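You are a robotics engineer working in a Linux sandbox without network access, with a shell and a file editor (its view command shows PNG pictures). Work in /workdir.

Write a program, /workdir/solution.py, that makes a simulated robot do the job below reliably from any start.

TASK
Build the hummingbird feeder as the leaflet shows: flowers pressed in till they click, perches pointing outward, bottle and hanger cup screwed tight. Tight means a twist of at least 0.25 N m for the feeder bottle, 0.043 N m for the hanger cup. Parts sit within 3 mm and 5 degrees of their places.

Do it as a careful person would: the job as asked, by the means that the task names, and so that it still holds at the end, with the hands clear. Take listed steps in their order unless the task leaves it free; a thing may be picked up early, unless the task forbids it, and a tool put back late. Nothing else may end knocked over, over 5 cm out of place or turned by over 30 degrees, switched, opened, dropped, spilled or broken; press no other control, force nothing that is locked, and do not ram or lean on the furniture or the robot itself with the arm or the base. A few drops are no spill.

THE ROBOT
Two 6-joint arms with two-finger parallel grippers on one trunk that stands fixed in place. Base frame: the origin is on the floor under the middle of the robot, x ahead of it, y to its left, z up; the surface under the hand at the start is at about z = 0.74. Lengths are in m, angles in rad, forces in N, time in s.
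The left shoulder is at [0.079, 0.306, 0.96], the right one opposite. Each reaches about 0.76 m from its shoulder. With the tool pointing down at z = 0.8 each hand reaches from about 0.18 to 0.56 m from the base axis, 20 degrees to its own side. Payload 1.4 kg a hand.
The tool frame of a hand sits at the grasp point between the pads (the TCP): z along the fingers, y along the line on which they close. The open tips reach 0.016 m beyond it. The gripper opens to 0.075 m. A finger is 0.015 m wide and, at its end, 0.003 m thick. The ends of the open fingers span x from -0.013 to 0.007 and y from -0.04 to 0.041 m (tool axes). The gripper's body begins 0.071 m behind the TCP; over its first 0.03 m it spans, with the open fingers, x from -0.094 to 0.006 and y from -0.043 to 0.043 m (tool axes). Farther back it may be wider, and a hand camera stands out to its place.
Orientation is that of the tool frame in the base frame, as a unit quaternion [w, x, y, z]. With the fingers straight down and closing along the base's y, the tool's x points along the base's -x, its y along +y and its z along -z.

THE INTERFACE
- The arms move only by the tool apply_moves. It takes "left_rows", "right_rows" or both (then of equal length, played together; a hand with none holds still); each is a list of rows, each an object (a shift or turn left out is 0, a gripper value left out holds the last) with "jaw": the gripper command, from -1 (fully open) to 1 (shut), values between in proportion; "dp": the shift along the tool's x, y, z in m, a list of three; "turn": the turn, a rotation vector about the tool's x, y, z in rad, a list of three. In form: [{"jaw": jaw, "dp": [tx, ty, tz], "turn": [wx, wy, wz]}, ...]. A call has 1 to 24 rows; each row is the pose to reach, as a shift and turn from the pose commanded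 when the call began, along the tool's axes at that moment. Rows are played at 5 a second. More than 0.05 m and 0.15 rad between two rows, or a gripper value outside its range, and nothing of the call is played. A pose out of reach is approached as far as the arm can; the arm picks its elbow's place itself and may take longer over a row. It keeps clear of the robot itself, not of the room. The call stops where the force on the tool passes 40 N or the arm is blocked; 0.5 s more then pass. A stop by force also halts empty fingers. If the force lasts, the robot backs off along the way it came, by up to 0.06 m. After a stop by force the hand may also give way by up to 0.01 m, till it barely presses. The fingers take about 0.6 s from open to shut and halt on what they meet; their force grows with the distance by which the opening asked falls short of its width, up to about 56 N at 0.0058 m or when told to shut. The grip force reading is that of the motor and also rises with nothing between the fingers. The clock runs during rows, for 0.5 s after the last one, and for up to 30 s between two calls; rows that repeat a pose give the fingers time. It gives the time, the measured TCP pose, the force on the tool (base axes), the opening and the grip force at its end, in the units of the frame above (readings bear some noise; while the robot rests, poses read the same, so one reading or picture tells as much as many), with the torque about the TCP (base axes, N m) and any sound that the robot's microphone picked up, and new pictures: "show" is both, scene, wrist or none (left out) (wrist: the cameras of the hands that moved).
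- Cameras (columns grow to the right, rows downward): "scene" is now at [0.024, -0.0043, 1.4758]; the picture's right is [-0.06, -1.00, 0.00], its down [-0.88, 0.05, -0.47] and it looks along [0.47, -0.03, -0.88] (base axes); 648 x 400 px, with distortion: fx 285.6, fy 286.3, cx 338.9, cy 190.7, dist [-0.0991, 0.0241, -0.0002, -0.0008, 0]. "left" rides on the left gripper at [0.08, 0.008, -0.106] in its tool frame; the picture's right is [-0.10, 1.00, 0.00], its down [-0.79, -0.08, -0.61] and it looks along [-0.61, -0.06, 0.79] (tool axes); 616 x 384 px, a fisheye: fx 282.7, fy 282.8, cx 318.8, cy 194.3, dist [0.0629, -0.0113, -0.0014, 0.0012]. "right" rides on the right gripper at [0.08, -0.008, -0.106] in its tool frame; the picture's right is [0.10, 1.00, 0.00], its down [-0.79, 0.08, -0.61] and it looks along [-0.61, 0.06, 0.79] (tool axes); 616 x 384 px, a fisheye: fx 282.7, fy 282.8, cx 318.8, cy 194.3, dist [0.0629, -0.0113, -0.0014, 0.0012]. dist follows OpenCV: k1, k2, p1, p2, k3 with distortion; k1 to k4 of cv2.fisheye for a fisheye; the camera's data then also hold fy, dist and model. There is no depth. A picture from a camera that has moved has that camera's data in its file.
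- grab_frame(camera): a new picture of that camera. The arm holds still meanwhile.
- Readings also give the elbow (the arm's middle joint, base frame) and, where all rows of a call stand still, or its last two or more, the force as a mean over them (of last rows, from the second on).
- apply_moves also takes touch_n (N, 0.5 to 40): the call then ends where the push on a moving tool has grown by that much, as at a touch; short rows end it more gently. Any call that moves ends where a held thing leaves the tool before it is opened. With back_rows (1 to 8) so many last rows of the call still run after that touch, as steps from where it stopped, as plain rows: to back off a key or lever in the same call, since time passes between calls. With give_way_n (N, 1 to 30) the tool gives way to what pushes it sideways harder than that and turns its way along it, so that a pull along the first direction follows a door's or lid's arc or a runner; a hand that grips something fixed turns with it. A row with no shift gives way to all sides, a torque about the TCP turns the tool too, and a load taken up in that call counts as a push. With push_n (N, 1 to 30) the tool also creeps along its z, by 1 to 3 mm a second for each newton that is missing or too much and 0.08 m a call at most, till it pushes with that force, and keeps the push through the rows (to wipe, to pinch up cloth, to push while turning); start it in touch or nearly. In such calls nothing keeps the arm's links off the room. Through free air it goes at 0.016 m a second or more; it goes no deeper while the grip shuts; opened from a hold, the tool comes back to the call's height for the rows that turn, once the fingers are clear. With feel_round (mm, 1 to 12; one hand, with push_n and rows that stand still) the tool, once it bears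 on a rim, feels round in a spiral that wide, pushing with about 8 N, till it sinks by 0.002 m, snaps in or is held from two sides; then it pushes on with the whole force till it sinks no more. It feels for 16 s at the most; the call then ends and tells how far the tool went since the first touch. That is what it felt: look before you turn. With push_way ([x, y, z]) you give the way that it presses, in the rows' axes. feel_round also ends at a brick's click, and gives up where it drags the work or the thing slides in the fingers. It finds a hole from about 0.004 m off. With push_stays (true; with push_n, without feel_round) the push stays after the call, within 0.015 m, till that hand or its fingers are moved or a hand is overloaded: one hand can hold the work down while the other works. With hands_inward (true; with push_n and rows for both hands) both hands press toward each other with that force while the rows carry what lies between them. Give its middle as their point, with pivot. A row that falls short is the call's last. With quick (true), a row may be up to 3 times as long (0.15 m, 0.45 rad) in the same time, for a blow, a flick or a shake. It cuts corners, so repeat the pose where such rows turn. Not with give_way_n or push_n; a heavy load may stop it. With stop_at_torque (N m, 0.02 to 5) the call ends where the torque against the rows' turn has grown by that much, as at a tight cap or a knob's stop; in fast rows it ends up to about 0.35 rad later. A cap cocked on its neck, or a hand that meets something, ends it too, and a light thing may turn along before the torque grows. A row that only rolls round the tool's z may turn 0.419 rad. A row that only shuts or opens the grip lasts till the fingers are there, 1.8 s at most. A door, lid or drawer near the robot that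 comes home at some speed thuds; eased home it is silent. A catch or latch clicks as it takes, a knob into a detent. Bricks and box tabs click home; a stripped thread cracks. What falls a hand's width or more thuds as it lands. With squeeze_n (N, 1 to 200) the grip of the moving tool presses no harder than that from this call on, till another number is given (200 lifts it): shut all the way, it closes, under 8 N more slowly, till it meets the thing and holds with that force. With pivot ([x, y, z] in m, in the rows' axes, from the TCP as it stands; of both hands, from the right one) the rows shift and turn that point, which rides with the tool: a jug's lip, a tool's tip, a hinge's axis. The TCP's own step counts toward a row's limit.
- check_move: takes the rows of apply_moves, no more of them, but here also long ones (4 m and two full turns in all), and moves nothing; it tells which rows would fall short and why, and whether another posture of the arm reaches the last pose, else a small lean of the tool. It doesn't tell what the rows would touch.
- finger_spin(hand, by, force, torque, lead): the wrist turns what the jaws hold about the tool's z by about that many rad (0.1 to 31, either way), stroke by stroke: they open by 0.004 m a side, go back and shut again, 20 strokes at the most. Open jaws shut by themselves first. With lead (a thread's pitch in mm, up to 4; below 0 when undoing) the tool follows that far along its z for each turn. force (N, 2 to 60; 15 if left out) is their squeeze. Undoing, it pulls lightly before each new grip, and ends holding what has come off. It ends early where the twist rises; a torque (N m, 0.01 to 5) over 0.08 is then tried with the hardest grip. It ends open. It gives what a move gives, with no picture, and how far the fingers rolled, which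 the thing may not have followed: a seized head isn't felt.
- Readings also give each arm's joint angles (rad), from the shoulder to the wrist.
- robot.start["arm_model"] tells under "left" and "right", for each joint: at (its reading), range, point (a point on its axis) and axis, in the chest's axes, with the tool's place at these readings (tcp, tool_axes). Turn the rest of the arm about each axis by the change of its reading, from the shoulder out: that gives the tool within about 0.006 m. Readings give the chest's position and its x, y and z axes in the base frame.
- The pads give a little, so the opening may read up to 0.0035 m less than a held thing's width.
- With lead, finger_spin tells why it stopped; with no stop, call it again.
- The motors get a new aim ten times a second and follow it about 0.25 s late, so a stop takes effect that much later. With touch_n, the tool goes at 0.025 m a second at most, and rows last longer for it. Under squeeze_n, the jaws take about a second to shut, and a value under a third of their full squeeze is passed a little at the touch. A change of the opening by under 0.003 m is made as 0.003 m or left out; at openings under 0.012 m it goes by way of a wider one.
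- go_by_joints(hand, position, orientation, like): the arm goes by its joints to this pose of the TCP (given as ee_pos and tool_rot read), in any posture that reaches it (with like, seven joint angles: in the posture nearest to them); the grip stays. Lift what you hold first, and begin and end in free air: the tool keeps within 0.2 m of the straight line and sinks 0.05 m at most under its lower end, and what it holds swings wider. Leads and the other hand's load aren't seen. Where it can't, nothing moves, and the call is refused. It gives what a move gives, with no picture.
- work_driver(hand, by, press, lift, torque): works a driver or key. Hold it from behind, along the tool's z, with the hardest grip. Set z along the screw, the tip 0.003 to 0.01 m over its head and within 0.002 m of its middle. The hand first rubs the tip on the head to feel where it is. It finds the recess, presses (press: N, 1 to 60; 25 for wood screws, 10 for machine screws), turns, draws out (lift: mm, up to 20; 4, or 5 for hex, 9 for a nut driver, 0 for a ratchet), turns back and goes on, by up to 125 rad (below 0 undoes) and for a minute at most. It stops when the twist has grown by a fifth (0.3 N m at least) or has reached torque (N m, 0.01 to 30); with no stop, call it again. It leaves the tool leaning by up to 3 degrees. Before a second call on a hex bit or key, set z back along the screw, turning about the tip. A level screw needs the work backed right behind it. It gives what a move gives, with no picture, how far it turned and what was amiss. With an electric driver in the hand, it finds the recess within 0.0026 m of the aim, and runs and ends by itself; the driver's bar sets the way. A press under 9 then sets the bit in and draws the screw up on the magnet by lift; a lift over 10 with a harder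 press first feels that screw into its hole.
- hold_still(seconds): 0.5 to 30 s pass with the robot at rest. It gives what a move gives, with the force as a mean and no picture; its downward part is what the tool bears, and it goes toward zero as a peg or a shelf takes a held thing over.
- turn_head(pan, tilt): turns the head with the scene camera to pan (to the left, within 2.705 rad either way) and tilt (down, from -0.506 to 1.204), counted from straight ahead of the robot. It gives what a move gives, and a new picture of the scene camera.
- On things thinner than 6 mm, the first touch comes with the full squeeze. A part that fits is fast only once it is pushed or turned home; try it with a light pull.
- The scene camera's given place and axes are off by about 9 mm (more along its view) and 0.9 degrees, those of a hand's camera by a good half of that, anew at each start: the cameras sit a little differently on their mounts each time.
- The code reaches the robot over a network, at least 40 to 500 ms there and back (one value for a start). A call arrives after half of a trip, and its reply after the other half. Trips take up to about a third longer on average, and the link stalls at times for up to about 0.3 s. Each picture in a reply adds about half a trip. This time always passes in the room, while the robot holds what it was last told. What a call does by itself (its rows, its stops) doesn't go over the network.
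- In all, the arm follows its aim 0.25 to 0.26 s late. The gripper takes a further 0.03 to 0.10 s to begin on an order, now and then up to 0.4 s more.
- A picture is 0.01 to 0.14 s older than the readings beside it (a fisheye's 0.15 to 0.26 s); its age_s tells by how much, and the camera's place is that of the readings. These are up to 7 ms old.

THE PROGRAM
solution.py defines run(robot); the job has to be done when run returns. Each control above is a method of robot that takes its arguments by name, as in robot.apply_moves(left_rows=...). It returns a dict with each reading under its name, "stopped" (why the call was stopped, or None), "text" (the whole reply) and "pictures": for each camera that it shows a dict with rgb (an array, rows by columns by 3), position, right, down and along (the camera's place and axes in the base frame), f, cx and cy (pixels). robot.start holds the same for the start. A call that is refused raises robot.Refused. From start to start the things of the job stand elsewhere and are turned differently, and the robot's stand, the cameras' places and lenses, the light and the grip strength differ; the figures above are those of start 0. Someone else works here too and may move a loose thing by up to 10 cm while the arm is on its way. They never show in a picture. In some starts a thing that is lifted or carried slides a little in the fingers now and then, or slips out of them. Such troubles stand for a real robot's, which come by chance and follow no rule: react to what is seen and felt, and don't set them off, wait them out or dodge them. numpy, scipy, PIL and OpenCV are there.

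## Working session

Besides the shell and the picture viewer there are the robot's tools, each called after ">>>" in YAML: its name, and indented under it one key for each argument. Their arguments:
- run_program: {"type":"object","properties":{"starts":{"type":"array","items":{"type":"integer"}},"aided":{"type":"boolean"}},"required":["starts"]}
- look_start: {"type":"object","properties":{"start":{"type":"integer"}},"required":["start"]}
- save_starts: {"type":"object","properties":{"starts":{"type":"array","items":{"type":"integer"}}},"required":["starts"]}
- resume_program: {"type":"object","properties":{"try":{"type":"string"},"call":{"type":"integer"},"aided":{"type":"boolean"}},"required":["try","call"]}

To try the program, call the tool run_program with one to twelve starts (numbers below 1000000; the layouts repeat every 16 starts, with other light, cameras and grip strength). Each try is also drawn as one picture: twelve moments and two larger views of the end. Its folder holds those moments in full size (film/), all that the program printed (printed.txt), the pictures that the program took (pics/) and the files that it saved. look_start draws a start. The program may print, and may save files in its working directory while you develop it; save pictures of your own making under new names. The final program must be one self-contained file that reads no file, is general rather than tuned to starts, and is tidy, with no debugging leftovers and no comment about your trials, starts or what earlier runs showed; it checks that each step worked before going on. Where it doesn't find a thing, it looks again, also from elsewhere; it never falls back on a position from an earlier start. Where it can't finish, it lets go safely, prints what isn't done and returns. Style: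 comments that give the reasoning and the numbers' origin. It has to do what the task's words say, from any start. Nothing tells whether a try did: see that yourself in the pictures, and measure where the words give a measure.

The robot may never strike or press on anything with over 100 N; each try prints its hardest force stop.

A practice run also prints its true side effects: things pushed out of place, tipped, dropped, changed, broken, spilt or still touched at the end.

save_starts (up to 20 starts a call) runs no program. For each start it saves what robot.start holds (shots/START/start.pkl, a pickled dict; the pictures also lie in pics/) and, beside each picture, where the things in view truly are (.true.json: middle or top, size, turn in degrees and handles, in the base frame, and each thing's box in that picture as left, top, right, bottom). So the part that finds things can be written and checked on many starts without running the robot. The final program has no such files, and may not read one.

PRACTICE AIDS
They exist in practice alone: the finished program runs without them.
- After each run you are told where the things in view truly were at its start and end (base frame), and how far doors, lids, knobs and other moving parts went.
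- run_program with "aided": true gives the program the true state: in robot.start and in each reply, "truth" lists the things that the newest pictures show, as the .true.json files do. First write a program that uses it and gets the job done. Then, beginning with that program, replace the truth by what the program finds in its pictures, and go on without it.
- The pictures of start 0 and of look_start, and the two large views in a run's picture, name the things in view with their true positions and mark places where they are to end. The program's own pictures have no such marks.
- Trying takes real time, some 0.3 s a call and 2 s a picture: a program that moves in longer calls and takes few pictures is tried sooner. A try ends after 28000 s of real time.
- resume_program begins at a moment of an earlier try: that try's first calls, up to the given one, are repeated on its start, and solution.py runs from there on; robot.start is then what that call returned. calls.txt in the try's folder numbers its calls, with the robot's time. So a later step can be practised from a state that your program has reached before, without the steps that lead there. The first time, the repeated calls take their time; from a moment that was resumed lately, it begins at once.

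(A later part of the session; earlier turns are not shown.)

```bash
cd /workdir; cat dev/src/50_arm.py dev/src/55_kinds.py
```

```text
# ---------------------------------------------------------------- the arms

# Link lengths and joint ranges are those of robot.start["arm_model"], without its dummy third joint.
UPPER_ARM, FOREARM, WRIST, TOOL = 0.264, (0.245, 0.06), 0.074, (0.044, 0.1663)
LOWEST = np.array([-2.583, -1.536, 0.035, -1.536, 0.035, -2.059])
HIGHEST = np.array([3.019, 2.059, 3.054, 1.536, 3.107, 2.059])
# From the readings while pressing on the table: each joint's spring (N m / rad), and how far it stays
# behind its aim through friction (rad).
STIFFNESS = np.array([80, 80, 80, 10, 10, 10.0])
FRICTION = np.array([3.5, 11.5, 9, 6, 6, 5]) * 1e-3
PLAY = 0.003  # half the first joint's backlash; gravity keeps the others' to one side
# Rough link masses (link, centre, kg): only the trend of the sag matters, its size is estimated.
MASSES = ((1, (0, 0, 0.13), 1.2), (2, (0.12, 0, 0.05), 0.9), (3, (0.05, 0, 0.03), 0.45), (4, (0, 0, 0), 0.35),
          (5, (-0.03, 0, -0.1), 0.8))
DOWN = turn(Y, np.pi)
# What the error model leaves unexplained at one posture.
WOBBLE = spread(0.7 * MM, 0.004)


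def link_frames(sign, q):
    """The six link frames (the last is the tool's) over the arm's foot; sign is 1 for the right arm."""
    q = np.moveaxis(q, -1, 0)
    steps = (shift(z=0.04) @ turn(Z, sign * q[0]), shift(0.02) @ turn(Y, q[1]),
             shift(z=UPPER_ARM) @ turn(Y, q[2] - np.pi / 2), shift(FOREARM[0], 0, FOREARM[1]) @ turn(Y, q[3]),
             shift(WRIST) @ turn(Z, sign * (np.pi / 2 - q[4])),
             turn(X, sign * q[5]) @ turn(Y, np.pi / 2) @ shift(TOOL[0], 0, TOOL[1]))
    frames = [steps[0]]
    for step in steps[1:]:
        frames.append(frames[-1] @ step)
    return np.stack(frames, -3)


def joint_motions(sign, frames):
    """For each joint the motion that one rad gives (..., 6 components, 6 joints), about the frames' origin."""
    axes = np.stack([sign * frames[..., 0, :3, 2], frames[..., 1, :3, 1], frames[..., 2, :3, 1], frames[..., 3, :3, 1],
                     -sign * frames[..., 4, :3, 2], sign * frames[..., 4, :3, 0]], -2)
    return np.swapaxes(np.concatenate([np.cross(frames[..., :3, 3][..., [0, 1, 2, 3, 4, 4], :], axes), axes], -1), -1, -2)


def joints_for(sign, pose):
    """Inverse kinematics, elbow up; NaN where the arm is too short."""
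    wrist = apply(pose, np.array([-TOOL[0], 0, -TOOL[1]]))[..., 0, :]
    swing = np.arctan2(wrist[..., 1], wrist[..., 0])
    local = turn(Z, -swing) @ pose
    yaw, pitch = np.arcsin(np.clip(local[..., 1, 2], -1, 1)), np.arctan2(-local[..., 2, 2], local[..., 0, 2])
    out = np.hypot(wrist[..., 0], wrist[..., 1]) - 0.02 - WRIST * np.cos(pitch)
    up = wrist[..., 2] - 0.04 + WRIST * np.sin(pitch)
    span, fore = np.hypot(out, up), np.hypot(*FOREARM)
    with np.errstate(invalid="ignore"):
        shoulder = np.arctan2(out, up) - np.arccos((UPPER_ARM ** 2 + span ** 2 - fore ** 2) / (2 * UPPER_ARM * span))
        elbow = np.arccos((span ** 2 - UPPER_ARM ** 2 - fore ** 2) / (2 * UPPER_ARM * fore))
    elbow = elbow + np.arctan2(FOREARM[1], FOREARM[0])
    roll = turn(Z, -yaw) @ turn(Y, -pitch) @ local
    return np.stack([sign * swing, shoulder, elbow, (pitch - shoulder - elbow + 1.5 * np.pi) % (2 * np.pi) - np.pi,
                     np.pi / 2 - sign * yaw, sign * np.arctan2(roll[..., 2, 1], roll[..., 1, 1])], -1)


def leeway(q):
    """How far (rad) a posture is from a joint's end, a straight elbow or the wrist's gimbal lock."""
    low, high = LOWEST + [0, 0, 0.45, 0, 0.15, 0], HIGHEST - [0, 0, 0, 0, 0.15, 0]
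    return np.nan_to_num(np.minimum(q - low, high - q).min(-1), nan=-9)


class Joints(Node):
    """The chain from foot to tool.  Estimated for each joint: offset, sag under load, backlash."""

    def __init__(self, belief, foot, sign):
        # Offsets (rad), sag (rad / N m), backlash (rad) and the first joint's play, from fits to many views.
        usual = np.r_[np.zeros(6), 0, 0.4, 1.2, 3, 2, 2, 0, 0, 0, 2, 1, 0, 2.5] * 1e-3
        super().__init__(belief, foot, usual, np.r_[25, 15, 15, 35, 25, 35, 0, 0.5, 1.2, 2.5, 2.5, 2.5, 0, 0, 0, 2, 2, 1.5, 1.2] * 1e-3)
        self.sign, self.read, self.play, self.known = sign, np.zeros(6), 0.0, (None, None, None, None)

    def causes(self, q):
        """(..., 6, 19): what each estimated quantity adds to each joint's angle at these readings."""
        frames = link_frames(self.sign, q)
        motions, load = joint_motions(self.sign, frames), np.zeros(q.shape)
        for link, centre, mass in MASSES:
            place = apply(frames[..., link, :, :], np.array(centre))[..., 0, :]
            rise = motions[..., 2, :] + motions[..., 3, :] * place[..., 1:2] - motions[..., 4, :] * place[..., :1]
            load -= 9.8 * mass * rise * (np.arange(6) <= link)
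        eye = np.eye(6) + 0 * q[..., None]
        return np.concatenate([eye, eye * load[..., None], eye * np.tanh(load / 0.05)[..., None],
                               -eye[..., :1] * self.play_at(q)[..., None, None]], -1)

    def play_at(self, q):
        return np.clip(self.play + (q[..., 0] - self.read[0]) / PLAY, -1, 1)

    def frames(self, q):
        return self.parent.pose() @ link_frames(self.sign, q + self.causes(q) @ self.value)

    def pose(self):
        inputs = (self.read, self.value, self.parent.value)
        if any(new is not old for new, old in zip(inputs, self.known)):
            self.known = inputs + (self.frames(self.read)[5],)
        return self.known[3]

    def motions(self):
        return joint_motions(self.sign, self.frames(self.read)) @ self.causes(self.read)

    def drift(self):
        return self.value - self.prior

    def step(self, change):
        self.value = self.value + change


def camera_pose(picture):
    u, _, v = np.linalg.svd(np.c_[picture["right"], picture["down"], picture["along"]])
    return frame(u @ v, picture["position"])


def eased(count):
    t = np.arange(1, count + 1) / count
    return t * t * (3 - 2 * t)


class Arm:
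    """One arm: where its hand truly is, and moves that allow for its soft, sticky joints."""

    def __init__(self, robot, belief, side):
        self.robot, self.side, self.sign = robot, side, 1 if side == "right" else -1
        self.origin = shift(0.06, -0.3 * self.sign, 0.92)
        self.foot = Node(belief, None, self.origin, spread(2 * MM, (0.012, 0.02, 0.001)))
        self.joints = Joints(belief, self.foot, self.sign)
        self.hand = Node(belief, self.joints, np.eye(4), WOBBLE)
        self.held, self.span, self.jaw, self.heard = None, 0.0, FULL_OPENING, ""
        self.note(robot.start)
        self.aim, self.lags = self.q, np.array([-FRICTION, FRICTION])
        picture = robot.start["pictures"][side]
        self.camera = Node(belief, self.hand, inverse(self.read_pose(self.q)) @ camera_pose(picture),
                           spread((4 * MM, 4 * MM, 10 * MM), 0.01))
        self.cast = colour_cast(picture["rgb"])

    @property
    def q(self):
        return self.joints.read

    def pose(self):
        return self.hand.pose()

    def read_pose(self, q):
        return self.origin @ link_frames(self.sign, q)[..., 5, :, :]

    def note(self, reply):
        """Take in a reply's readings.  The position is the steadiest of them, so it refines the angles."""
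        q = np.delete(reply[self.side + "_joint angles"], 2)
        told = frame(Rotation.from_quat(np.roll(reply[self.side + "_tool_rot"], -1)).as_matrix(), reply[self.side + "_ee_pos"])
        frames = self.origin @ link_frames(self.sign, q)
        weights = 1 / spread(0.12 * MM, 0.001)
        rows = weights[:, None] * (adjoint(inverse(frames[5])) @ joint_motions(self.sign, frames))
        q = q + np.linalg.solve(rows.T @ rows + np.eye(6) / 0.0006 ** 2, rows.T @ (weights * to_twist(inverse(frames[5]) @ told)))
        # The unexplained error belongs to a posture: it fades as the arm moves on, and a new one comes.
        keep = np.exp(-abs(q - self.q).max() / 0.4)
        covariance = self.hand.belief.covariance
        covariance[self.hand.slot] *= keep
        covariance[:, self.hand.slot] *= keep
        self.hand.loosen(WOBBLE * np.sqrt(1.03 - keep ** 2))
        self.hand.value = self.hand.prior = from_twist(keep * to_twist(self.hand.value))
        self.joints.play, self.joints.read = self.joints.play_at(q), q
        self.width = reply[self.side + "_width"]
        self.heard += reply.get("text", "")

    def solve(self, poses):
        """The readings at which the hand truly has these poses."""
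        true = joints_for(self.sign, inverse(self.foot.pose()) @ poses)
        q = true - self.joints.value[:6]
        good = leeway(q) > -0.1
        for _ in range(2):
            q[good] = true[good] - self.joints.causes(q[good]) @ self.joints.value
        return q

    def solve_near(self, poses):
        """The same close to the present posture, where the hand's present error holds too."""
        return self.solve(poses @ inverse(self.hand.value))

    def rows(self, aims):
        twists = to_twist(inverse(self.read_pose(self.aim)) @ self.read_pose(aims))
        return {self.side + "_rows": [{"dp": t[:3].tolist(), "turn": t[3:].tolist(), "jaw": 1 - 2 * self.jaw / FULL_OPENING}
                                      for t in twists]}

    def allowed(self, corners):
        """Whether the robot, which keeps clear of itself, would go through these postures."""
        postures = np.vstack([np.linspace(a, b, 24 // len(corners) + 1)[1:] for a, b in zip([self.q] + corners, corners)])
        try:
            return "short" not in self.robot.check_move(**self.rows(postures))["text"]
        except self.robot.Refused:
            return True  # too long to be checked in one go; play notices a row that falls short

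    def play(self, aims, **options):
        """Send the joints' aims as rows.  Raises Failed if the robot stops or falls short on the way."""
        for some in np.array_split(aims, (len(aims) + 19) // 20):
            reply = self.robot.apply_moves(**self.rows(some), **options)
            self.note(reply)
            self.aim = some[-1]
            if reply["stopped"] or "out of reach" in reply["text"]:
                self.take_aim()
                raise Failed(f"the {self.side} arm stopped: {reply['stopped'] or 'out of reach'}")

    def take_aim(self):
        """After a stop the robot's commanded pose is unknown: command the present one outright."""
        for _ in range(4):
            self.aim, pose = self.q, self.read_pose(self.q)
            try:
                return self.note(self.robot.go_by_joints(
                    hand=self.side, position=pose[:3, 3].tolist(), like=np.insert(self.q, 2, 0).tolist(),
                    orientation=np.roll(Rotation.from_matrix(pose[:3, :3]).as_quat(), 1).tolist()))
            except self.robot.Refused:  # too near the robot itself: up and away from it first
                away = pose[:3, :3].T @ [0.006, -0.004 * self.sign, 0.01]
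                self.note(self.robot.apply_moves(**{self.side + "_rows": [{"dp": away.tolist()}]}))

    def learn_lags(self, before, sure):
        """Joints that have just come to rest from a free move show by how much they stay behind their aim."""
        moved, lag = self.q - before, np.clip(self.aim - self.q, -2 * FRICTION, 2 * FRICTION)
        for row, way in enumerate((-1, 1)):
            self.lags[row] += 0.25 * (lag - self.lags[row]) * ((way * moved > 0.004) & (way * sure > 0.99) & (way * lag > 0))

    def lead(self, ways):
        """What to add to the joints' aims so that they arrive, moving these ways (-1 to 1)."""
        return self.lags.mean(0) + ways * (self.lags[1] - self.lags[0]) / 2

    def spaced(self, aims):
        """The aims, with more between them wherever a step would pass a row's limits (0.05 m, 0.15 rad)."""
        out, last = [], self.aim
        for aim in aims:
            step = to_twist(inverse(self.read_pose(last)) @ self.read_pose(aim))
            count = int(max(np.linalg.norm(step[:3]) / 0.044, np.linalg.norm(step[3:]) / 0.135)) + 1
            out += list(np.linspace(last, aim, count + 1)[1:])
            last = aim
        return np.array(out)

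    def follow(self, postures, **options):
        """Go through these postures, each joint's aim leading by its friction in the way that it moves."""
        ways = np.clip((self.aim - self.q - self.lead(0)) / (self.lead(1) - self.lead(0)), -1, 1)
        aims, start, last = [], self.q, self.q
        for q in postures:
            ways = np.clip(ways + (q - last) / 0.001, -1, 1)
            aims.append(q + self.lead(ways))
            last = q
        self.play(self.spaced(aims + aims[-1:]), **options)
        self.learn_lags(start, ways)

    def winding(self, point, force, torque=np.zeros(3)):
        """How far each joint's aim has to lead for the hand to exert this force at a point, and this torque."""
        return np.r_[force, torque + np.cross(point, force)] @ joint_motions(self.sign, self.joints.frames(self.q)) / STIFFNESS

    def exerted(self, point):
        """The force at a point and the torque about it that the springs now exert, give or take their friction."""
        wrench = np.linalg.solve(joint_motions(self.sign, self.joints.frames(self.q)).T, STIFFNESS * (self.aim - self.q))
        return wrench[:3], wrench[3:] - np.cross(point, wrench[:3])

    def settle(self, held, target, allowed, tries=5):
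        """Bring a frame that rides on the hand to a target, within what is allowed along and about its axes.

        The big joints stick and then jump by 2 mm or so, so the wrist makes the last, small corrections.
        """
        extra = np.zeros(6)
        for _ in range(tries):
            pose = self.pose() @ held
            miss = to_twist(inverse(pose) @ target) / allowed
            if abs(miss).max() < 1:
                return True
            rows = adjoint(inverse(pose)) @ joint_motions(self.sign, self.joints.frames(self.q)) / allowed[:, None]
            for moving in (np.arange(6) > 2, np.ones(6, bool)):
                some = rows * moving
                step = np.linalg.solve(some.T @ some + np.eye(6) / 0.02 ** 2, some.T @ miss)
                if abs(rows @ step - miss).max() < 0.7:
                    break
            way, before = np.sign(step) * (abs(step) > 0.001), self.q
            extra = np.where(extra * way > 0, extra, 0)
            aim = self.q + step * abs(way) + self.lead(way) + extra
            self.play(self.spaced([(self.aim + aim) / 2, aim, aim]))
            extra += np.where(abs(self.q - before) < 0.3 * abs(step), way * 0.25 * FRICTION, 0)
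        return abs(to_twist(inverse(self.pose() @ held) @ target) / allowed).max() < 1

    def travel(self, corners):
        """Straight in joint space from corner to corner, slowing at each so that the lag cuts none."""
        postures, last = [], self.q
        for q in corners:
            poses = self.read_pose(np.linspace(last, q, 9))
            steps = to_twist(inverse(poses[:-1]) @ poses[1:])
            count = 12 * max(np.linalg.norm(steps[:, :3], axis=1).max() / 0.04, np.linalg.norm(steps[:, 3:], axis=1).max() / 0.13)
            postures += list(last + eased(int(count) + 2)[:, None] * (q - last))
            last = q
        self.follow(postures)

    def line_to(self, pose, count):
        start = self.pose()
        return self.solve_near(start @ from_twist(eased(count)[:, None] * to_twist(inverse(start) @ pose)))

    def glide(self, pose, pace=0.008):
        """In a straight line, at about that many m a row."""
        step = to_twist(inverse(self.pose()) @ pose)
        postures = self.line_to(pose, int(max(np.linalg.norm(step[:3]) / pace, np.linalg.norm(step[3:]) / 0.07)) + 2)
        if leeway(postures).min() < -0.02:
            raise Failed(f"the {self.side} arm cannot reach that far")
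        self.follow(postures)

    def relax(self):
        """Aim where the joints are, so that they press on nothing."""
        aim = self.q + self.lead(0)
        self.play(self.spaced([(self.aim + aim) / 2, aim]))

    def press(self, point, force):
        """Push with a force at a point of the hand, building it up over a second."""
        aim = self.q + self.lead(0) + self.winding(point, force)
        self.play(self.spaced(self.aim + eased(5)[:, None] * (aim - self.aim)))

    def set_jaw(self, opening, **options):
        self.jaw = float(np.clip(opening, 0, FULL_OPENING))
        self.play(self.aim[None], **options)

    def view(self):
        return View(self.robot.grab_frame(camera=self.side)["pictures"][self.side], self.camera, self.cast)


def finger_spheres():
    """(x, y from the pad's plane, z, radius) of spheres that fill one finger."""
    out = []
    for z in (14, 11, 8, 4, 0, -5, -10, -16, -23, -31, -41, -53):
        x, inner, outer = (np.interp(z, FINGER[:, 0], FINGER[:, k]) for k in (1, 2, 3))
        r = (outer - inner) / 2
        count = int((FINGER_EDGE - x - 2 * r) / max(1.6 * r, 3.2)) + 2
        out += [(along, inner + r, z, r) for along in np.linspace(x + r, FINGER_EDGE - r, count)]
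    return np.array(out) * MM


FINGER_SPHERES = finger_spheres()
# Finger slide, roll housing and camera with its stalk (tool frame), and the links (link, x, z, radius), in mm.
BODY_SPHERES = np.array([(x, y, -84, 20) for x in (-80, -56, -32, -8) for y in (-30, 0, 30)]
                        + [(-44, 0, z, 37) for z in (-115, -145, -175, -200)]
                        + [(10, 0, -122, 16), (35, 0, -124, 14), (60, 0, -122, 14), (88, 0, -118, 27)]) * MM
LINK_SPHERES = ([(1, 0, z, 50) for z in (130, 200, 264)] + [(2, x, 60, 48) for x in (40, 90, 140, 190, 245)]
                + [(3, 37, 20, 48), (3, 74, 35, 48)])


def hand_spheres(opening):
    finger = FINGER_SPHERES + [0, opening / 2, 0, 0]
    return np.vstack([finger, finger * [1, -1, 1, 1], BODY_SPHERES])


def arm_spheres(frames, opening):
    """Centres (..., n, 3) and radii of spheres round the whole arm."""
    hand = hand_spheres(opening)
    links = [apply(frames[..., link, :, :], np.array([x, 0, z]) * MM) for link, x, z, _ in LINK_SPHERES]
    return (np.concatenate([apply(frames[..., 5, :, :], hand[:, :3])] + links, -2),
            np.r_[hand[:, 3], [r * MM for *_, r in LINK_SPHERES]])


def gaps(centres, radii, other_centres, other_radii):
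    """For each of the first spheres, the gap to the nearest of the others."""
    squares = (centres ** 2).sum(-1)[..., None] + (other_centres ** 2).sum(-1) - 2 * centres @ other_centres.T
    return (np.sqrt(np.maximum(squares, 0)) - other_radii).min(-1) - radii


# ---------------------------------------------------------------- the kinds of things, and how to hold them

class Grips:
    """Hand poses in a part's frame, with the width between the pads and whether they do for mounting."""

    def __init__(self, shape, spots):
        """spots: (middle between the pads, turns of the closing line y, width, mm from the fingertips, mounts)."""
        poses, widths, mounts = [], [], []
        for middle, turns, width, inset, mount in spots:
            some = combos(shift(*np.multiply(middle, MM)), turns, turn(Y, circle(24)), turn(Z, [0, np.pi]),
                          shift(z=(inset - FINGER[-1, 0]) * MM))
            some = some[self.gap(shape, some, (width + 5) * MM) > 1.5 * MM]
            poses.append(some)
            widths += [width * MM] * len(some)
            mounts.append(-some[:, 2, 2] > mount)
        self.poses, self.widths, self.mounts = np.concatenate(poses), np.array(widths), np.concatenate(mounts)
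        # How near the fingers pass the part itself as they come, wide open or barely.
        self.gaps = [[self.gap(shape, pose @ shift(z=[0, -0.01, -0.02]), width + wider).min()
                      for pose, width in zip(self.poses, self.widths)] for wider in (16 * MM, 9 * MM)]
        self.gaps = np.array(self.gaps)

    @staticmethod
    def gap(shape, poses, opening):
        hand = hand_spheres(opening)
        return (shape.distance(apply(poses, hand[:, :3]), 0.05) - hand[:, 3]).min(1)


class Kind:
    """period: the turn about z after which it looks the same.  tumbles: the orientations to try when it may
    lie any way.  level: it normally stands flat.  glass: how far a clear wall stands out round the shape."""

    def __init__(self, name, shape, colour, period, tumbles=None, level=False, glass=0.0, spots=(), squeeze=25):
        self.name, self.shape, self.colour, self.period = name, shape, colour, period
        self.tumbles, self.level, self.glass, self.squeeze = tumbles, level, glass, squeeze
        self.grips = Grips(shape, spots) if spots else None


def half_turn(count):
    return turn(Z, circle(count, np.pi))


# A grip mounts its part if the fingers point down the part's axis at least this well (a cosine).
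# What is to be screwed has to be held straight from behind.
SLANTED, STRAIGHT, NEVER = 0.49, 0.999, 2
BASIN = Kind("basin", basin_shape(), CLEAR, 2 * np.pi / 3, level=True, spots=[((0, 0, 32), half_turn(9), 34.4, 6, SLANTED)])
COVER = Kind("cover", cover_shape(), RED, 2 * np.pi / 3, all_turns(120, 4, 2 * np.pi / 3), level=True,
             spots=[((0, 0, z), half_turn(9), 46.6, 5.5, SLANTED) for z in (12, 14.5)])
FLOWER = Kind("flower", flower_shape(), YELLOW, np.pi / 3, all_turns(100, 2, np.pi / 3),
              spots=[((0, 0, 20), half_turn(3), 22.9, 4.5, SLANTED), ((0, 0, 5), half_turn(6), 7.4, 5, NEVER)])
PERCH = Kind("perch", perch_shape(), GREEN, 2 * np.pi, all_turns(150, 20),
             spots=[((0, 0, 28), half_turn(1), 13.1, 6, SLANTED), ((2, 0, 31), half_turn(1), 13.1, 4.5, SLANTED),
                    ((0, 0, 8), half_turn(2), 10.1, 5, NEVER), ((22, 0, 25), half_turn(1), 5, 5, NEVER),
                    ((31, 0, 25), turn(X, np.pi / 2), 5, 6, NEVER)])
BOTTLE = Kind("bottle", bottle_shape(), RED, 0, all_turns(500, 1), glass=3 * MM, squeeze=45,
              spots=[((0, 0, z), half_turn(6), 55, 10, mount) for z, mount in ((50, NEVER), (75, NEVER), (108, STRAIGHT))])
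CUP = Kind("hanger cup", cup_shape(), COPPER, np.pi, all_turns(180, 3, np.pi), squeeze=15,
           spots=[((0, 0, 24), half_turn(6), 45.2, 6, STRAIGHT), ((0, 0, 5.5), half_turn(6), 18.8, 5, NEVER),
                  ((0, 0, 49), half_turn(1), 3.2, 8, NEVER)])
# The boards that the parts came on are only known as obstacles.
BOARDS = [Kind("bottle rack", rack_shape(), BOARD, 2 * np.pi, level=True),
          Kind("flower board", flower_board_shape(), BOARD, np.pi, level=True),
          Kind("perch board", perch_board_shape(), BOARD, 2 * np.pi, level=True)]
# The gripper's body and roll housing, as far as they hide things from the other camera.
HAND_BODY = Shape([(prism(oblong(-94, 6, -43, 43), -101, -57), NOTHING), (prism(ring(32, 10, (-44, 0)), -200, -100), NOTHING)])

# How far a thing may have shifted unseen: standing flat, lying any way, in the fingers, mounted.
SLACK_LEVEL, SLACK_LOOSE = spread((0.02, 0.02, 0), (0, 0, 0.2)), spread(0.008, 0.15)
SLACK_HELD, SLACK_MOUNTED = spread(3 * MM, 0.15), spread(2.5 * MM, 0.1)


class Thing(Node):
    def __init__(self, belief, kind):
        super().__init__(belief, None, np.eye(4), np.zeros(6))
        self.kind, self.shape, self.known, self.slack, self.failed = kind, kind.shape, False, SLACK_LOOSE, []

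    def put(self, parent, pose, deviation, slack):
        seen = np.r_[np.ones(5), self.kind.period > 0]  # no picture shows a round thing's turn about its axis
        self.reset(parent, pose if parent is None else inverse(parent.pose()) @ pose, deviation * seen)
        self.known, self.slack = True, slack

    def lose(self):
        self.put(None, self.pose(), SLACK_LOOSE, SLACK_LOOSE)
        self.known = False

    def stand(self, pose, doubt):
        """Level on the table at this place and heading."""
        pose = shift(pose[0, 3], pose[1, 3], TABLE) @ turn(Z, np.arctan2(pose[1, 0], pose[0, 0]))
        self.put(None, pose, spread((doubt, doubt, 1 * MM), (0.003, 0.003, doubt / 0.04)), SLACK_LEVEL)

    def trouble(self, arm):
        """An added cost for each grip: those like one that has failed are tried last."""
        poses = self.kind.grips.poses
        return sum((3 * ramp(angle_between(poses, poses[k]), 0.7, 0) for who, k in self.failed if who is arm), np.zeros(len(poses)))

    def middle(self):
        return apply(self.pose(), self.shape.centre)[0]
```

```bash
cd /workdir; cat dev/src/60_scene.py dev/src/70_motion.py
```

```text
# ---------------------------------------------------------------- what is where

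def support(count):
    """The share of an outline that was found; a few points alone prove little."""
    return count[0] / (count[1] + 4)


def evidence(covariance, normal, gradient):
    """The log likelihood, but for a constant, of a measurement under a prior."""
    blend = np.eye(6) + covariance @ normal
    return (gradient @ np.linalg.solve(blend, covariance @ gradient) - np.linalg.slogdet(blend)[1]) / 2


class Fit:
    """A shape, with all that is mounted on it, laid on its edges in a view."""

    def __init__(self, view, members, others, pose, prior, reaches):
        start = pose
        for reach in reaches:
            self.measured = [pose @ local for _, local in members]
            own = [(shape, where) for (shape, _), where in zip(members, self.measured)]
            self.terms = [view.measure(shape, where, others + own, reach) for shape, where in own]
            normal, gradient, self.count = (sum(values) for values in zip(*self.terms))
            axes = adjoint(pose)
            self.normal, drift = axes.T @ normal @ axes, to_twist(inverse(start) @ pose)
            change = np.linalg.solve(np.eye(6) + prior @ self.normal, prior @ (axes.T @ gradient + self.normal @ drift))
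            pose = pose @ from_twist(change - drift)
        self.pose, self.support = pose, support(self.count)


NARROW, WIDE = (5, 4, 3, 2, 2), (12, 10, 8, 6, 4, 3, 2, 2)  # how far (px) edges are sought, step by step


class Scene:
    """Both arms and all things in one estimate, and its update from pictures."""

    def __init__(self, robot):
        self.robot, self.belief, self.chance = robot, Belief(), np.random.default_rng(0)
        self.left, self.right = self.arms = [Arm(robot, self.belief, side) for side in ("left", "right")]
        self.things = [Thing(self.belief, kind) for kind in [BASIN, COVER, BOTTLE, CUP] + [FLOWER, PERCH] * 3 + BOARDS]
        self.basin, self.cover, self.bottle, self.cup = self.things[:4]
        picture = robot.turn_head(pan=0.0, tilt=1.0)["pictures"]["scene"]  # straight ahead shows the whole table
        self.head = Node(self.belief, None, camera_pose(picture), spread((5 * MM, 5 * MM, 9 * MM), 0.012))

    def other(self, arm):
        return self.right if arm is self.left else self.left

    def family(self, thing):
        return [thing] + [part for part in self.things if part.known and part.parent is thing]

    def members(self, thing):
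        back = inverse(thing.pose())
        return [(part.shape, back @ part.pose()) for part in self.family(thing)]

    def bodies(self, without):
        return ([(thing.shape, thing.pose()) for thing in self.things if thing.known and thing not in without]
                + [(shape, arm.pose()) for arm in self.arms if arm.hand not in without
                   for shape in (fingers_shape(arm.width), HAND_BODY)])

    def known_points(self, without, spacing=3 * MM):
        clouds = [apply(thing.pose(), thing.shape.skin(spacing)[0]) for thing in self.things
                  if thing.known and thing not in without and thing.kind.colour != BOARD]
        return np.vstack(clouds + [np.zeros((0, 3))])

    def relative(self, node, other):
        """How a node's pose as seen from another changes with the estimated quantities, in its own axes."""
        return adjoint(inverse(node.pose())) @ (node.jacobian() - other.jacobian())

    def doubt(self, node, other):
        rows = self.relative(node, other)
        return rows @ self.belief.covariance @ rows.T

    def linearised(self, view, nodes, fit):
        """A fit as normal equations for all estimated quantities."""
        normal, gradient = 0, 0
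        for node, measured, (node_normal, node_gradient, _) in zip(nodes, fit.measured, fit.terms):
            own, rows = adjoint(measured), self.relative(node, view.camera)
            weight = own.T @ node_normal @ own
            miss = to_twist(inverse(measured) @ view.pose @ inverse(view.camera.pose()) @ node.pose())
            normal, gradient = normal + rows.T @ weight @ rows, gradient + rows.T @ (own.T @ node_gradient - weight @ miss)
        return normal, gradient

    def update(self, view, nodes, fit):
        for _ in range(3):
            covariance = self.belief.step(*self.linearised(view, nodes, fit))
        self.belief.accept(covariance)
        view.pose = view.camera.pose()

    def see_fingers(self, arm, view):
        """The fingers' outline ties the camera to the hand.  Tells whether it was found."""
        fingers, prior = [(fingers_shape(arm.width), np.eye(4))], self.doubt(arm.hand, arm.camera)
        # The camera may be farther off its place than edges are sought, most of all along its view.
        starts = view.pose @ combos(shift([0, -0.006, 0.006]), shift(y=[0, -0.006, 0.006]), shift(z=[0, -0.012, 0.012]))
        fit = max((Fit(view, fingers, [], start @ inverse(view.pose) @ arm.pose(), prior, (8, 6, 4, 3, 2, 2)) for start in starts),
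                  key=lambda fit: fit.support)
        if fit.support > 0.55:
            self.update(view, [arm.hand], fit)
        return fit.support > 0.55

    def rematch(self, view, thing, reach):
        """Poses near the believed one, shifted and turned on the table, that suit the colours in a view."""
        spacing = 0.7 * match_cell(thing.shape.radius)
        skins = [(apply(local, shape.skin(spacing)[0]), shape.skin(spacing)[1]) for shape, local in self.members(thing)]
        turns = turn(Z, np.arange(-55, 61, 5) * DEG) @ frame(thing.pose()[:3, :3])
        poses = match_poses([view], np.vstack([s[0] for s in skins]), np.concatenate([s[1] for s in skins]), turns,
                            thing.middle(), reach, (0,) if thing.slack is SLACK_LEVEL else (0, 0.008), 2,
                            self.known_points(self.family(thing)))
        return poses

    def observe(self, view, thing, reach=0.13):
        """Update the estimate with a thing's outline in a view.  Tells whether it was found.

        If it is not where it should be, it is sought as far as it may have slid or, by reach, been moved.
        """
        view.pose = view.camera.pose()
        family, members, pose = self.family(thing), self.members(thing), thing.pose()
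        others, tight, slack = self.bodies(family), self.doubt(thing, view.camera), np.diag(thing.slack ** 2)
        sure = 0.5 if thing.kind is BOTTLE else 0.62  # the bottle's outline is seen through its clear wall
        fit = Fit(view, members, others, pose, tight, NARROW)
        if fit.support < sure + 0.15 and reach:
            starts = [pose]
            if fit.support < sure and thing.parent is None:
                starts += self.rematch(view, thing, reach)
            elif fit.support < sure:
                starts += list(pose @ from_twist(1.5 * np.vstack([np.eye(6), -np.eye(6)])[[0, 1, 2, 3, 4, 6, 7, 8, 9, 10]] * thing.slack))
            for start in starts:
                wide = Fit(view, members, others, start, tight + slack, WIDE)
                if wide.support > fit.support + 0.06:
                    fit = wide
                if fit.support > sure + 0.15:
                    break
        if fit.support < sure - 0.15:
            return False
        miss = fit.normal @ to_twist(inverse(pose) @ fit.pose)
        moved = evidence(tight + slack, fit.normal, miss) > evidence(tight, fit.normal, miss) + 3
        if moved and fit.support < sure - 0.05:
            return False
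        if moved and thing.slack is SLACK_LEVEL:
            thing.stand(fit.pose, 0.02)
        elif moved:
            thing.put(thing.parent, fit.pose, thing.slack, thing.slack)
        self.update(view, family, fit)
        if thing.slack is SLACK_LOOSE:
            self.ground(thing)
        return True

    def ground(self, thing):
        """A loose part that is found near the table's top, or under it, rests on it."""
        points = apply(thing.pose(), thing.shape.vertices)
        lowest = points[points[:, 2].argmin()]
        miss = TABLE + thing.kind.glass - lowest[2]
        if miss > -3 * MM:
            row = np.r_[Z, np.cross(lowest, Z)] @ thing.jacobian() / (1.5 * MM)
            self.belief.accept(self.belief.step(np.outer(row, row), row * miss / (1.5 * MM)))

    def identify(self, views, place, things):
        """Which of these unplaced things lies at a place, and how.  The arm is still at the last view."""
        tried = []
        for thing in {thing.kind: thing for thing in things}.values():
            kind = thing.kind
            points, colours = kind.shape.skin(0.7 * match_cell(kind.shape.radius))
            level = turn(Z, circle(round(kind.period / (3 * DEG)), kind.period)) if kind.level else None
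            for turns in (level, kind.tumbles):
                if turns is None or (kind.level and turns is not level and tried[-1][0] > 0.55):
                    continue
                flat = turns is level
                # Both views together tell most, but only where the arm's error is the same in both.
                poses = [pose for some, heights in ((views, (0, 0.005, 0.01)), (views[:1], (0,)), (views[1:], (0,)))
                         for pose in match_poses(some, points, colours, turns, place, 0.02 + 0.7 * kind.shape.radius,
                                                 (0,) if flat else heights, 2 if flat else 4, self.known_points(()))]
                fits = [self.judge(views, kind.shape, pose, flat) + (thing, flat) for pose in poses]
                tried.append(max(fits, key=lambda entry: entry[0]))
        score, pose, thing, flat = max(tried, key=lambda entry: entry[0])
        for twist in self.chance.normal(0, spread(2 * MM, 0.18), (12, 6)):  # out of a false minimum
            if 0.4 < score < 0.82 and not flat:
                start = pose @ shift(*thing.shape.centre) @ from_twist(twist) @ shift(*-thing.shape.centre)
                score, pose = max((score, pose), self.judge(views, thing.shape, start, flat), key=lambda entry: entry[0])
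        if score < (0.48 if thing.kind.colour == BOARD or thing.kind is BOTTLE else 0.6):
            return None
        if flat:
            thing.stand(pose, 3 * MM)
        else:
            thing.put(None, pose, spread(3 * MM, 0.1), SLACK_LOOSE)
        self.observe(views[-1], thing, 0)
        return thing

    def judge(self, views, shape, pose, flat):
        """A guessed pose refined on the views in turn, each of which may be off by its own error; and its support."""
        members, others, counts = [(shape, np.eye(4))], self.bodies(()), []
        doubt = prior = np.diag((spread((0.01, 0.01, 2 * MM), (0.005, 0.005, 0.1)) if flat else spread(8 * MM, 0.25)) ** 2)
        for view, reaches in zip(views * 2, (WIDE, WIDE, WIDE[2:], WIDE[2:])):
            fit = Fit(view, members, others, pose, doubt, reaches)
            doubt = np.linalg.inv(np.linalg.inv(prior) + fit.normal) + np.diag(spread(2.5 * MM, 0.01) ** 2)
            pose, counts = fit.pose, counts + [fit.count]
            if len(counts) == 2 and max(map(support, counts)) < 0.3:
                break
        return support(sum(counts[-2:])), pose


# ---------------------------------------------------------------- paths

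DECK = (0.145, 0.41, 0.925)  # the robot's own deck, from the head camera: front, half width, top
SHY = 0.025  # by check_move, the robot keeps its arms this far from the deck's front
ROOM = 0.02  # clearance sought on free paths: the arm runs up to 0.01 m off its aim
WALL_YS = np.arange(-0.7, 0.6, 0.02)


def from_deck(points):
    return np.linalg.norm(np.maximum(np.stack([points[..., 0], abs(points[..., 1]), points[..., 2]], -1) - DECK, 0), axis=-1)


def from_refusal(arm, postures, opening):
    """How far the arm, by its readings, stays from where the robot stops it before the deck."""
    centres, radii = arm_spheres(arm.origin @ link_frames(arm.sign, postures), opening)
    return (from_deck(centres - SHY * X) - radii).min(-1)


class Motion(Scene):
    """Clearances, routes, and places to look from."""

    def __init__(self, robot):
        super().__init__(robot)
        self.wall, self.edge = np.full(len(WALL_YS), 9.0), 0.0  # x of the leaflets' feet and the table's near edge
        self.wary = 0.045  # the arms' bulk keeps this much farther from the leaflets; less once they are calibrated

    def clearance(self, centres, radii, without=(), limit=ROOM, table=True):
        """The least gap from each set of spheres (..., n, 3) to the room and the things that nobody holds."""
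        x, y, z = np.moveaxis(centres, -1, 0)
        lean = np.minimum(0.25 * (z - TABLE), 0.055) - self.wary * ramp(radii, 0.003, 0.01)
        wall = np.hypot(np.maximum(np.interp(y, WALL_YS, self.wall) + lean - x, 0), np.maximum(z - TABLE - 0.27, 0))
        # Brushing the table does no harm, so it counts as 2 mm farther away.
        gap = np.minimum(np.minimum(z - TABLE + 2 * MM if table else 1, np.minimum(wall, from_deck(centres))) - radii, limit)
        radii = np.broadcast_to(radii, gap.shape)
        for thing in self.things:
            if thing.known and thing not in without and all(thing is not arm.held for arm in self.arms):
                near = np.linalg.norm(centres - thing.middle(), axis=-1) < thing.shape.radius + radii + limit
                for some in (near & (radii < 0.008), near & (radii >= 0.008)):
                    if some.any():
                        reach = limit + radii[some].max() + thing.kind.glass
                        distance = thing.shape.distance(apply(inverse(thing.pose()), centres[some]), reach)
                        gap[some] = np.minimum(gap[some], distance - radii[some] - thing.kind.glass)
        return gap.min(-1)

    def spheres(self, arm, postures, opening=None):
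        """Spheres round the arm and what it holds."""
        frames = arm.joints.frames(postures)
        centres, radii = arm_spheres(frames, arm.width if opening is None else opening)
        if arm.held:
            points = apply(arm.held.value, arm.held.shape.skin(8 * MM)[0])
            centres = np.concatenate([centres, apply(frames[..., 5, :, :], points)], -2)
            radii = np.r_[radii, np.full(len(points), 2 * MM + arm.held.kind.glass)]
        return centres, radii

    def room(self, arm, postures, elbow_room=0.0):
        """The arm's clearance in these postures; the other arm counts as nearer by elbow_room."""
        centres, radii = self.spheres(arm, postures)
        other_centres, other_radii = self.spheres(self.other(arm), self.other(arm).q)
        apart = np.array([gaps(some, radii, other_centres, other_radii).min() for some in centres])
        return np.min([self.clearance(centres, radii), apart - elbow_room, from_refusal(arm, postures, arm.width)], 0)

    def free(self, arm, corners, ends):
        """Whether a path keeps its distance; near its ends it only has to gain on their own clearance."""
        legs = [np.linspace(a, b, int(abs(b - a).max() / 0.045) + 2) for a, b in zip(corners, corners[1:])]
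        postures = np.vstack(legs)
        places = arm.read_pose(postures)[:, :3, 3]
        needed = np.minimum(*(gap - 2 * MM + 0.15 * np.linalg.norm(places - places[k], axis=1) for k, gap in zip((0, -1), ends)))
        needed = np.minimum(needed, 0.9 * ROOM)
        return all((self.room(arm, postures[k::3]) >= needed[k::3]).all() for k in range(min(3, len(postures))))

    def route(self, arm, goal, then=()):
        """Corners of a free path to a posture, or None: straight, over the top, or by a random detour.

        then: postures that the robot also has to allow, straight on from there.
        """
        ends = self.room(arm, np.array([arm.q, goal]))
        poses = arm.joints.frames(np.array([arm.q, goal]))[:, 5]
        raised = [[[]] + [[q] for q in arm.solve(moves @ pose) if leeway(q) > 0] for pose in poses
                  for moves in [shift([0, -0.03, -0.07], 0, [0.04, 0.08, 0.1])]]
        # Far from its ends a path stays high if it can, as something may have been moved under it.
        far = np.linalg.norm(poses[0, :2, 3] - poses[1, :2, 3]) > 0.08
        low = (poses[:, 2, 3] < TABLE + 0.085) & far
        ways = [a + b for a, b in sorted(((a, b) for a in raised[0] for b in raised[1]),
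                                         key=lambda way: (np.array([len(way[0]), len(way[1])]) != low).sum())]
        for _ in range(40):
            detour = (arm.q + goal) / 2 + self.chance.normal([0, -0.25, 0, 0, 0, 0], 0.3)
            if leeway(detour) > 0:
                ways.append(raised[0][self.chance.integers(len(raised[0]))] + [detour] + raised[1][self.chance.integers(len(raised[1]))])
        free = (way + [goal] for way in ways if self.free(arm, [arm.q] + way + [goal], ends))
        return next((way for way in islice(free, 3) if arm.allowed(way + list(then))), None)

    def go(self, arm, goal, then=()):
        corners = self.route(arm, goal, then)
        if corners is None:
            raise Failed(f"the {arm.side} arm finds no free way")
        arm.travel(corners)

    def park(self, *arms):
        """To the side, out of the other arm's way and the head camera's sight."""
        for arm in arms:
            goal = arm.solve((shift(0.24, -0.47 * arm.sign, 0.96) @ turn(Z, -0.5 * arm.sign) @ DOWN)[None])[0]
            if abs(goal - arm.q).max() > 0.1:
                self.go(arm, goal)

    def make_room(self, arm, point):
        if np.linalg.norm(self.other(arm).pose()[:2, 3] - point[:2]) < 0.4:
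            self.park(self.other(arm))

    def look(self, arm, *where, **how):
        self.post(arm, *where, **how)
        return arm.view()

    def post(self, arm, point, unlike=(), distance=0.16, height=0.03, without=()):
        """Take the arm's camera near a point, from a direction unlike the given ones.

        height: the hand stays that far above the table, for things not yet known.
        """
        turns = combos(turn(Z, circle(12)), turn(Y, np.array([10, -15, -35]) * DEG), turn(X, np.array([-25, 0, 25]) * DEG), DOWN)
        # Above the picture's middle, so that the fingers stay short of the point and do not hide it.
        aims = [np.array([0, -np.sin(up), np.cos(up)]) * distance * k for up in (0.15, 0.32, 0.48) for k in (1, 1.15, 1.35, 1.6)]
        poses = shift(*point) @ combos(turns, shift(*-apply(arm.camera.value, np.array(aims)).T))
        postures = arm.solve(poses)
        eyes = (poses @ arm.camera.value)[:, :3, 3]
        ways = unit(point - eyes)
        cost = (np.linalg.norm(point - eyes, axis=1) / 0.04 + 0.6 * np.linalg.norm(postures - arm.q, axis=1)
                + 4 * ramp(ways[:, 2], -0.5, -0.2) + sum(4 * ramp(ways @ way, 0.5, 1.0) for way in unlike))
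        good = np.flatnonzero((leeway(postures) > 0.1) & (poses[:, 2, 3] > TABLE + height + 0.02))
        other = self.spheres(self.other(arm), self.other(arm).q)
        for some in np.array_split(good[np.argsort(cost[good])], len(good) // 20 + 1):
            sight = point - ways[some, None] * np.arange(0.03, 0.13, 0.008)[:, None]
            seen = np.minimum(self.clearance(sight, 0.0, without), gaps(sight, 0.0, *other).min(-1)) > 6 * MM
            for k in some[seen]:
                corners = self.room(arm, postures[k][None], 0.025)[0] > 0.8 * ROOM and self.route(arm, postures[k])
                if corners:
                    return arm.travel(corners)
        raise Failed(f"the {arm.side} arm finds no place to look from")
```

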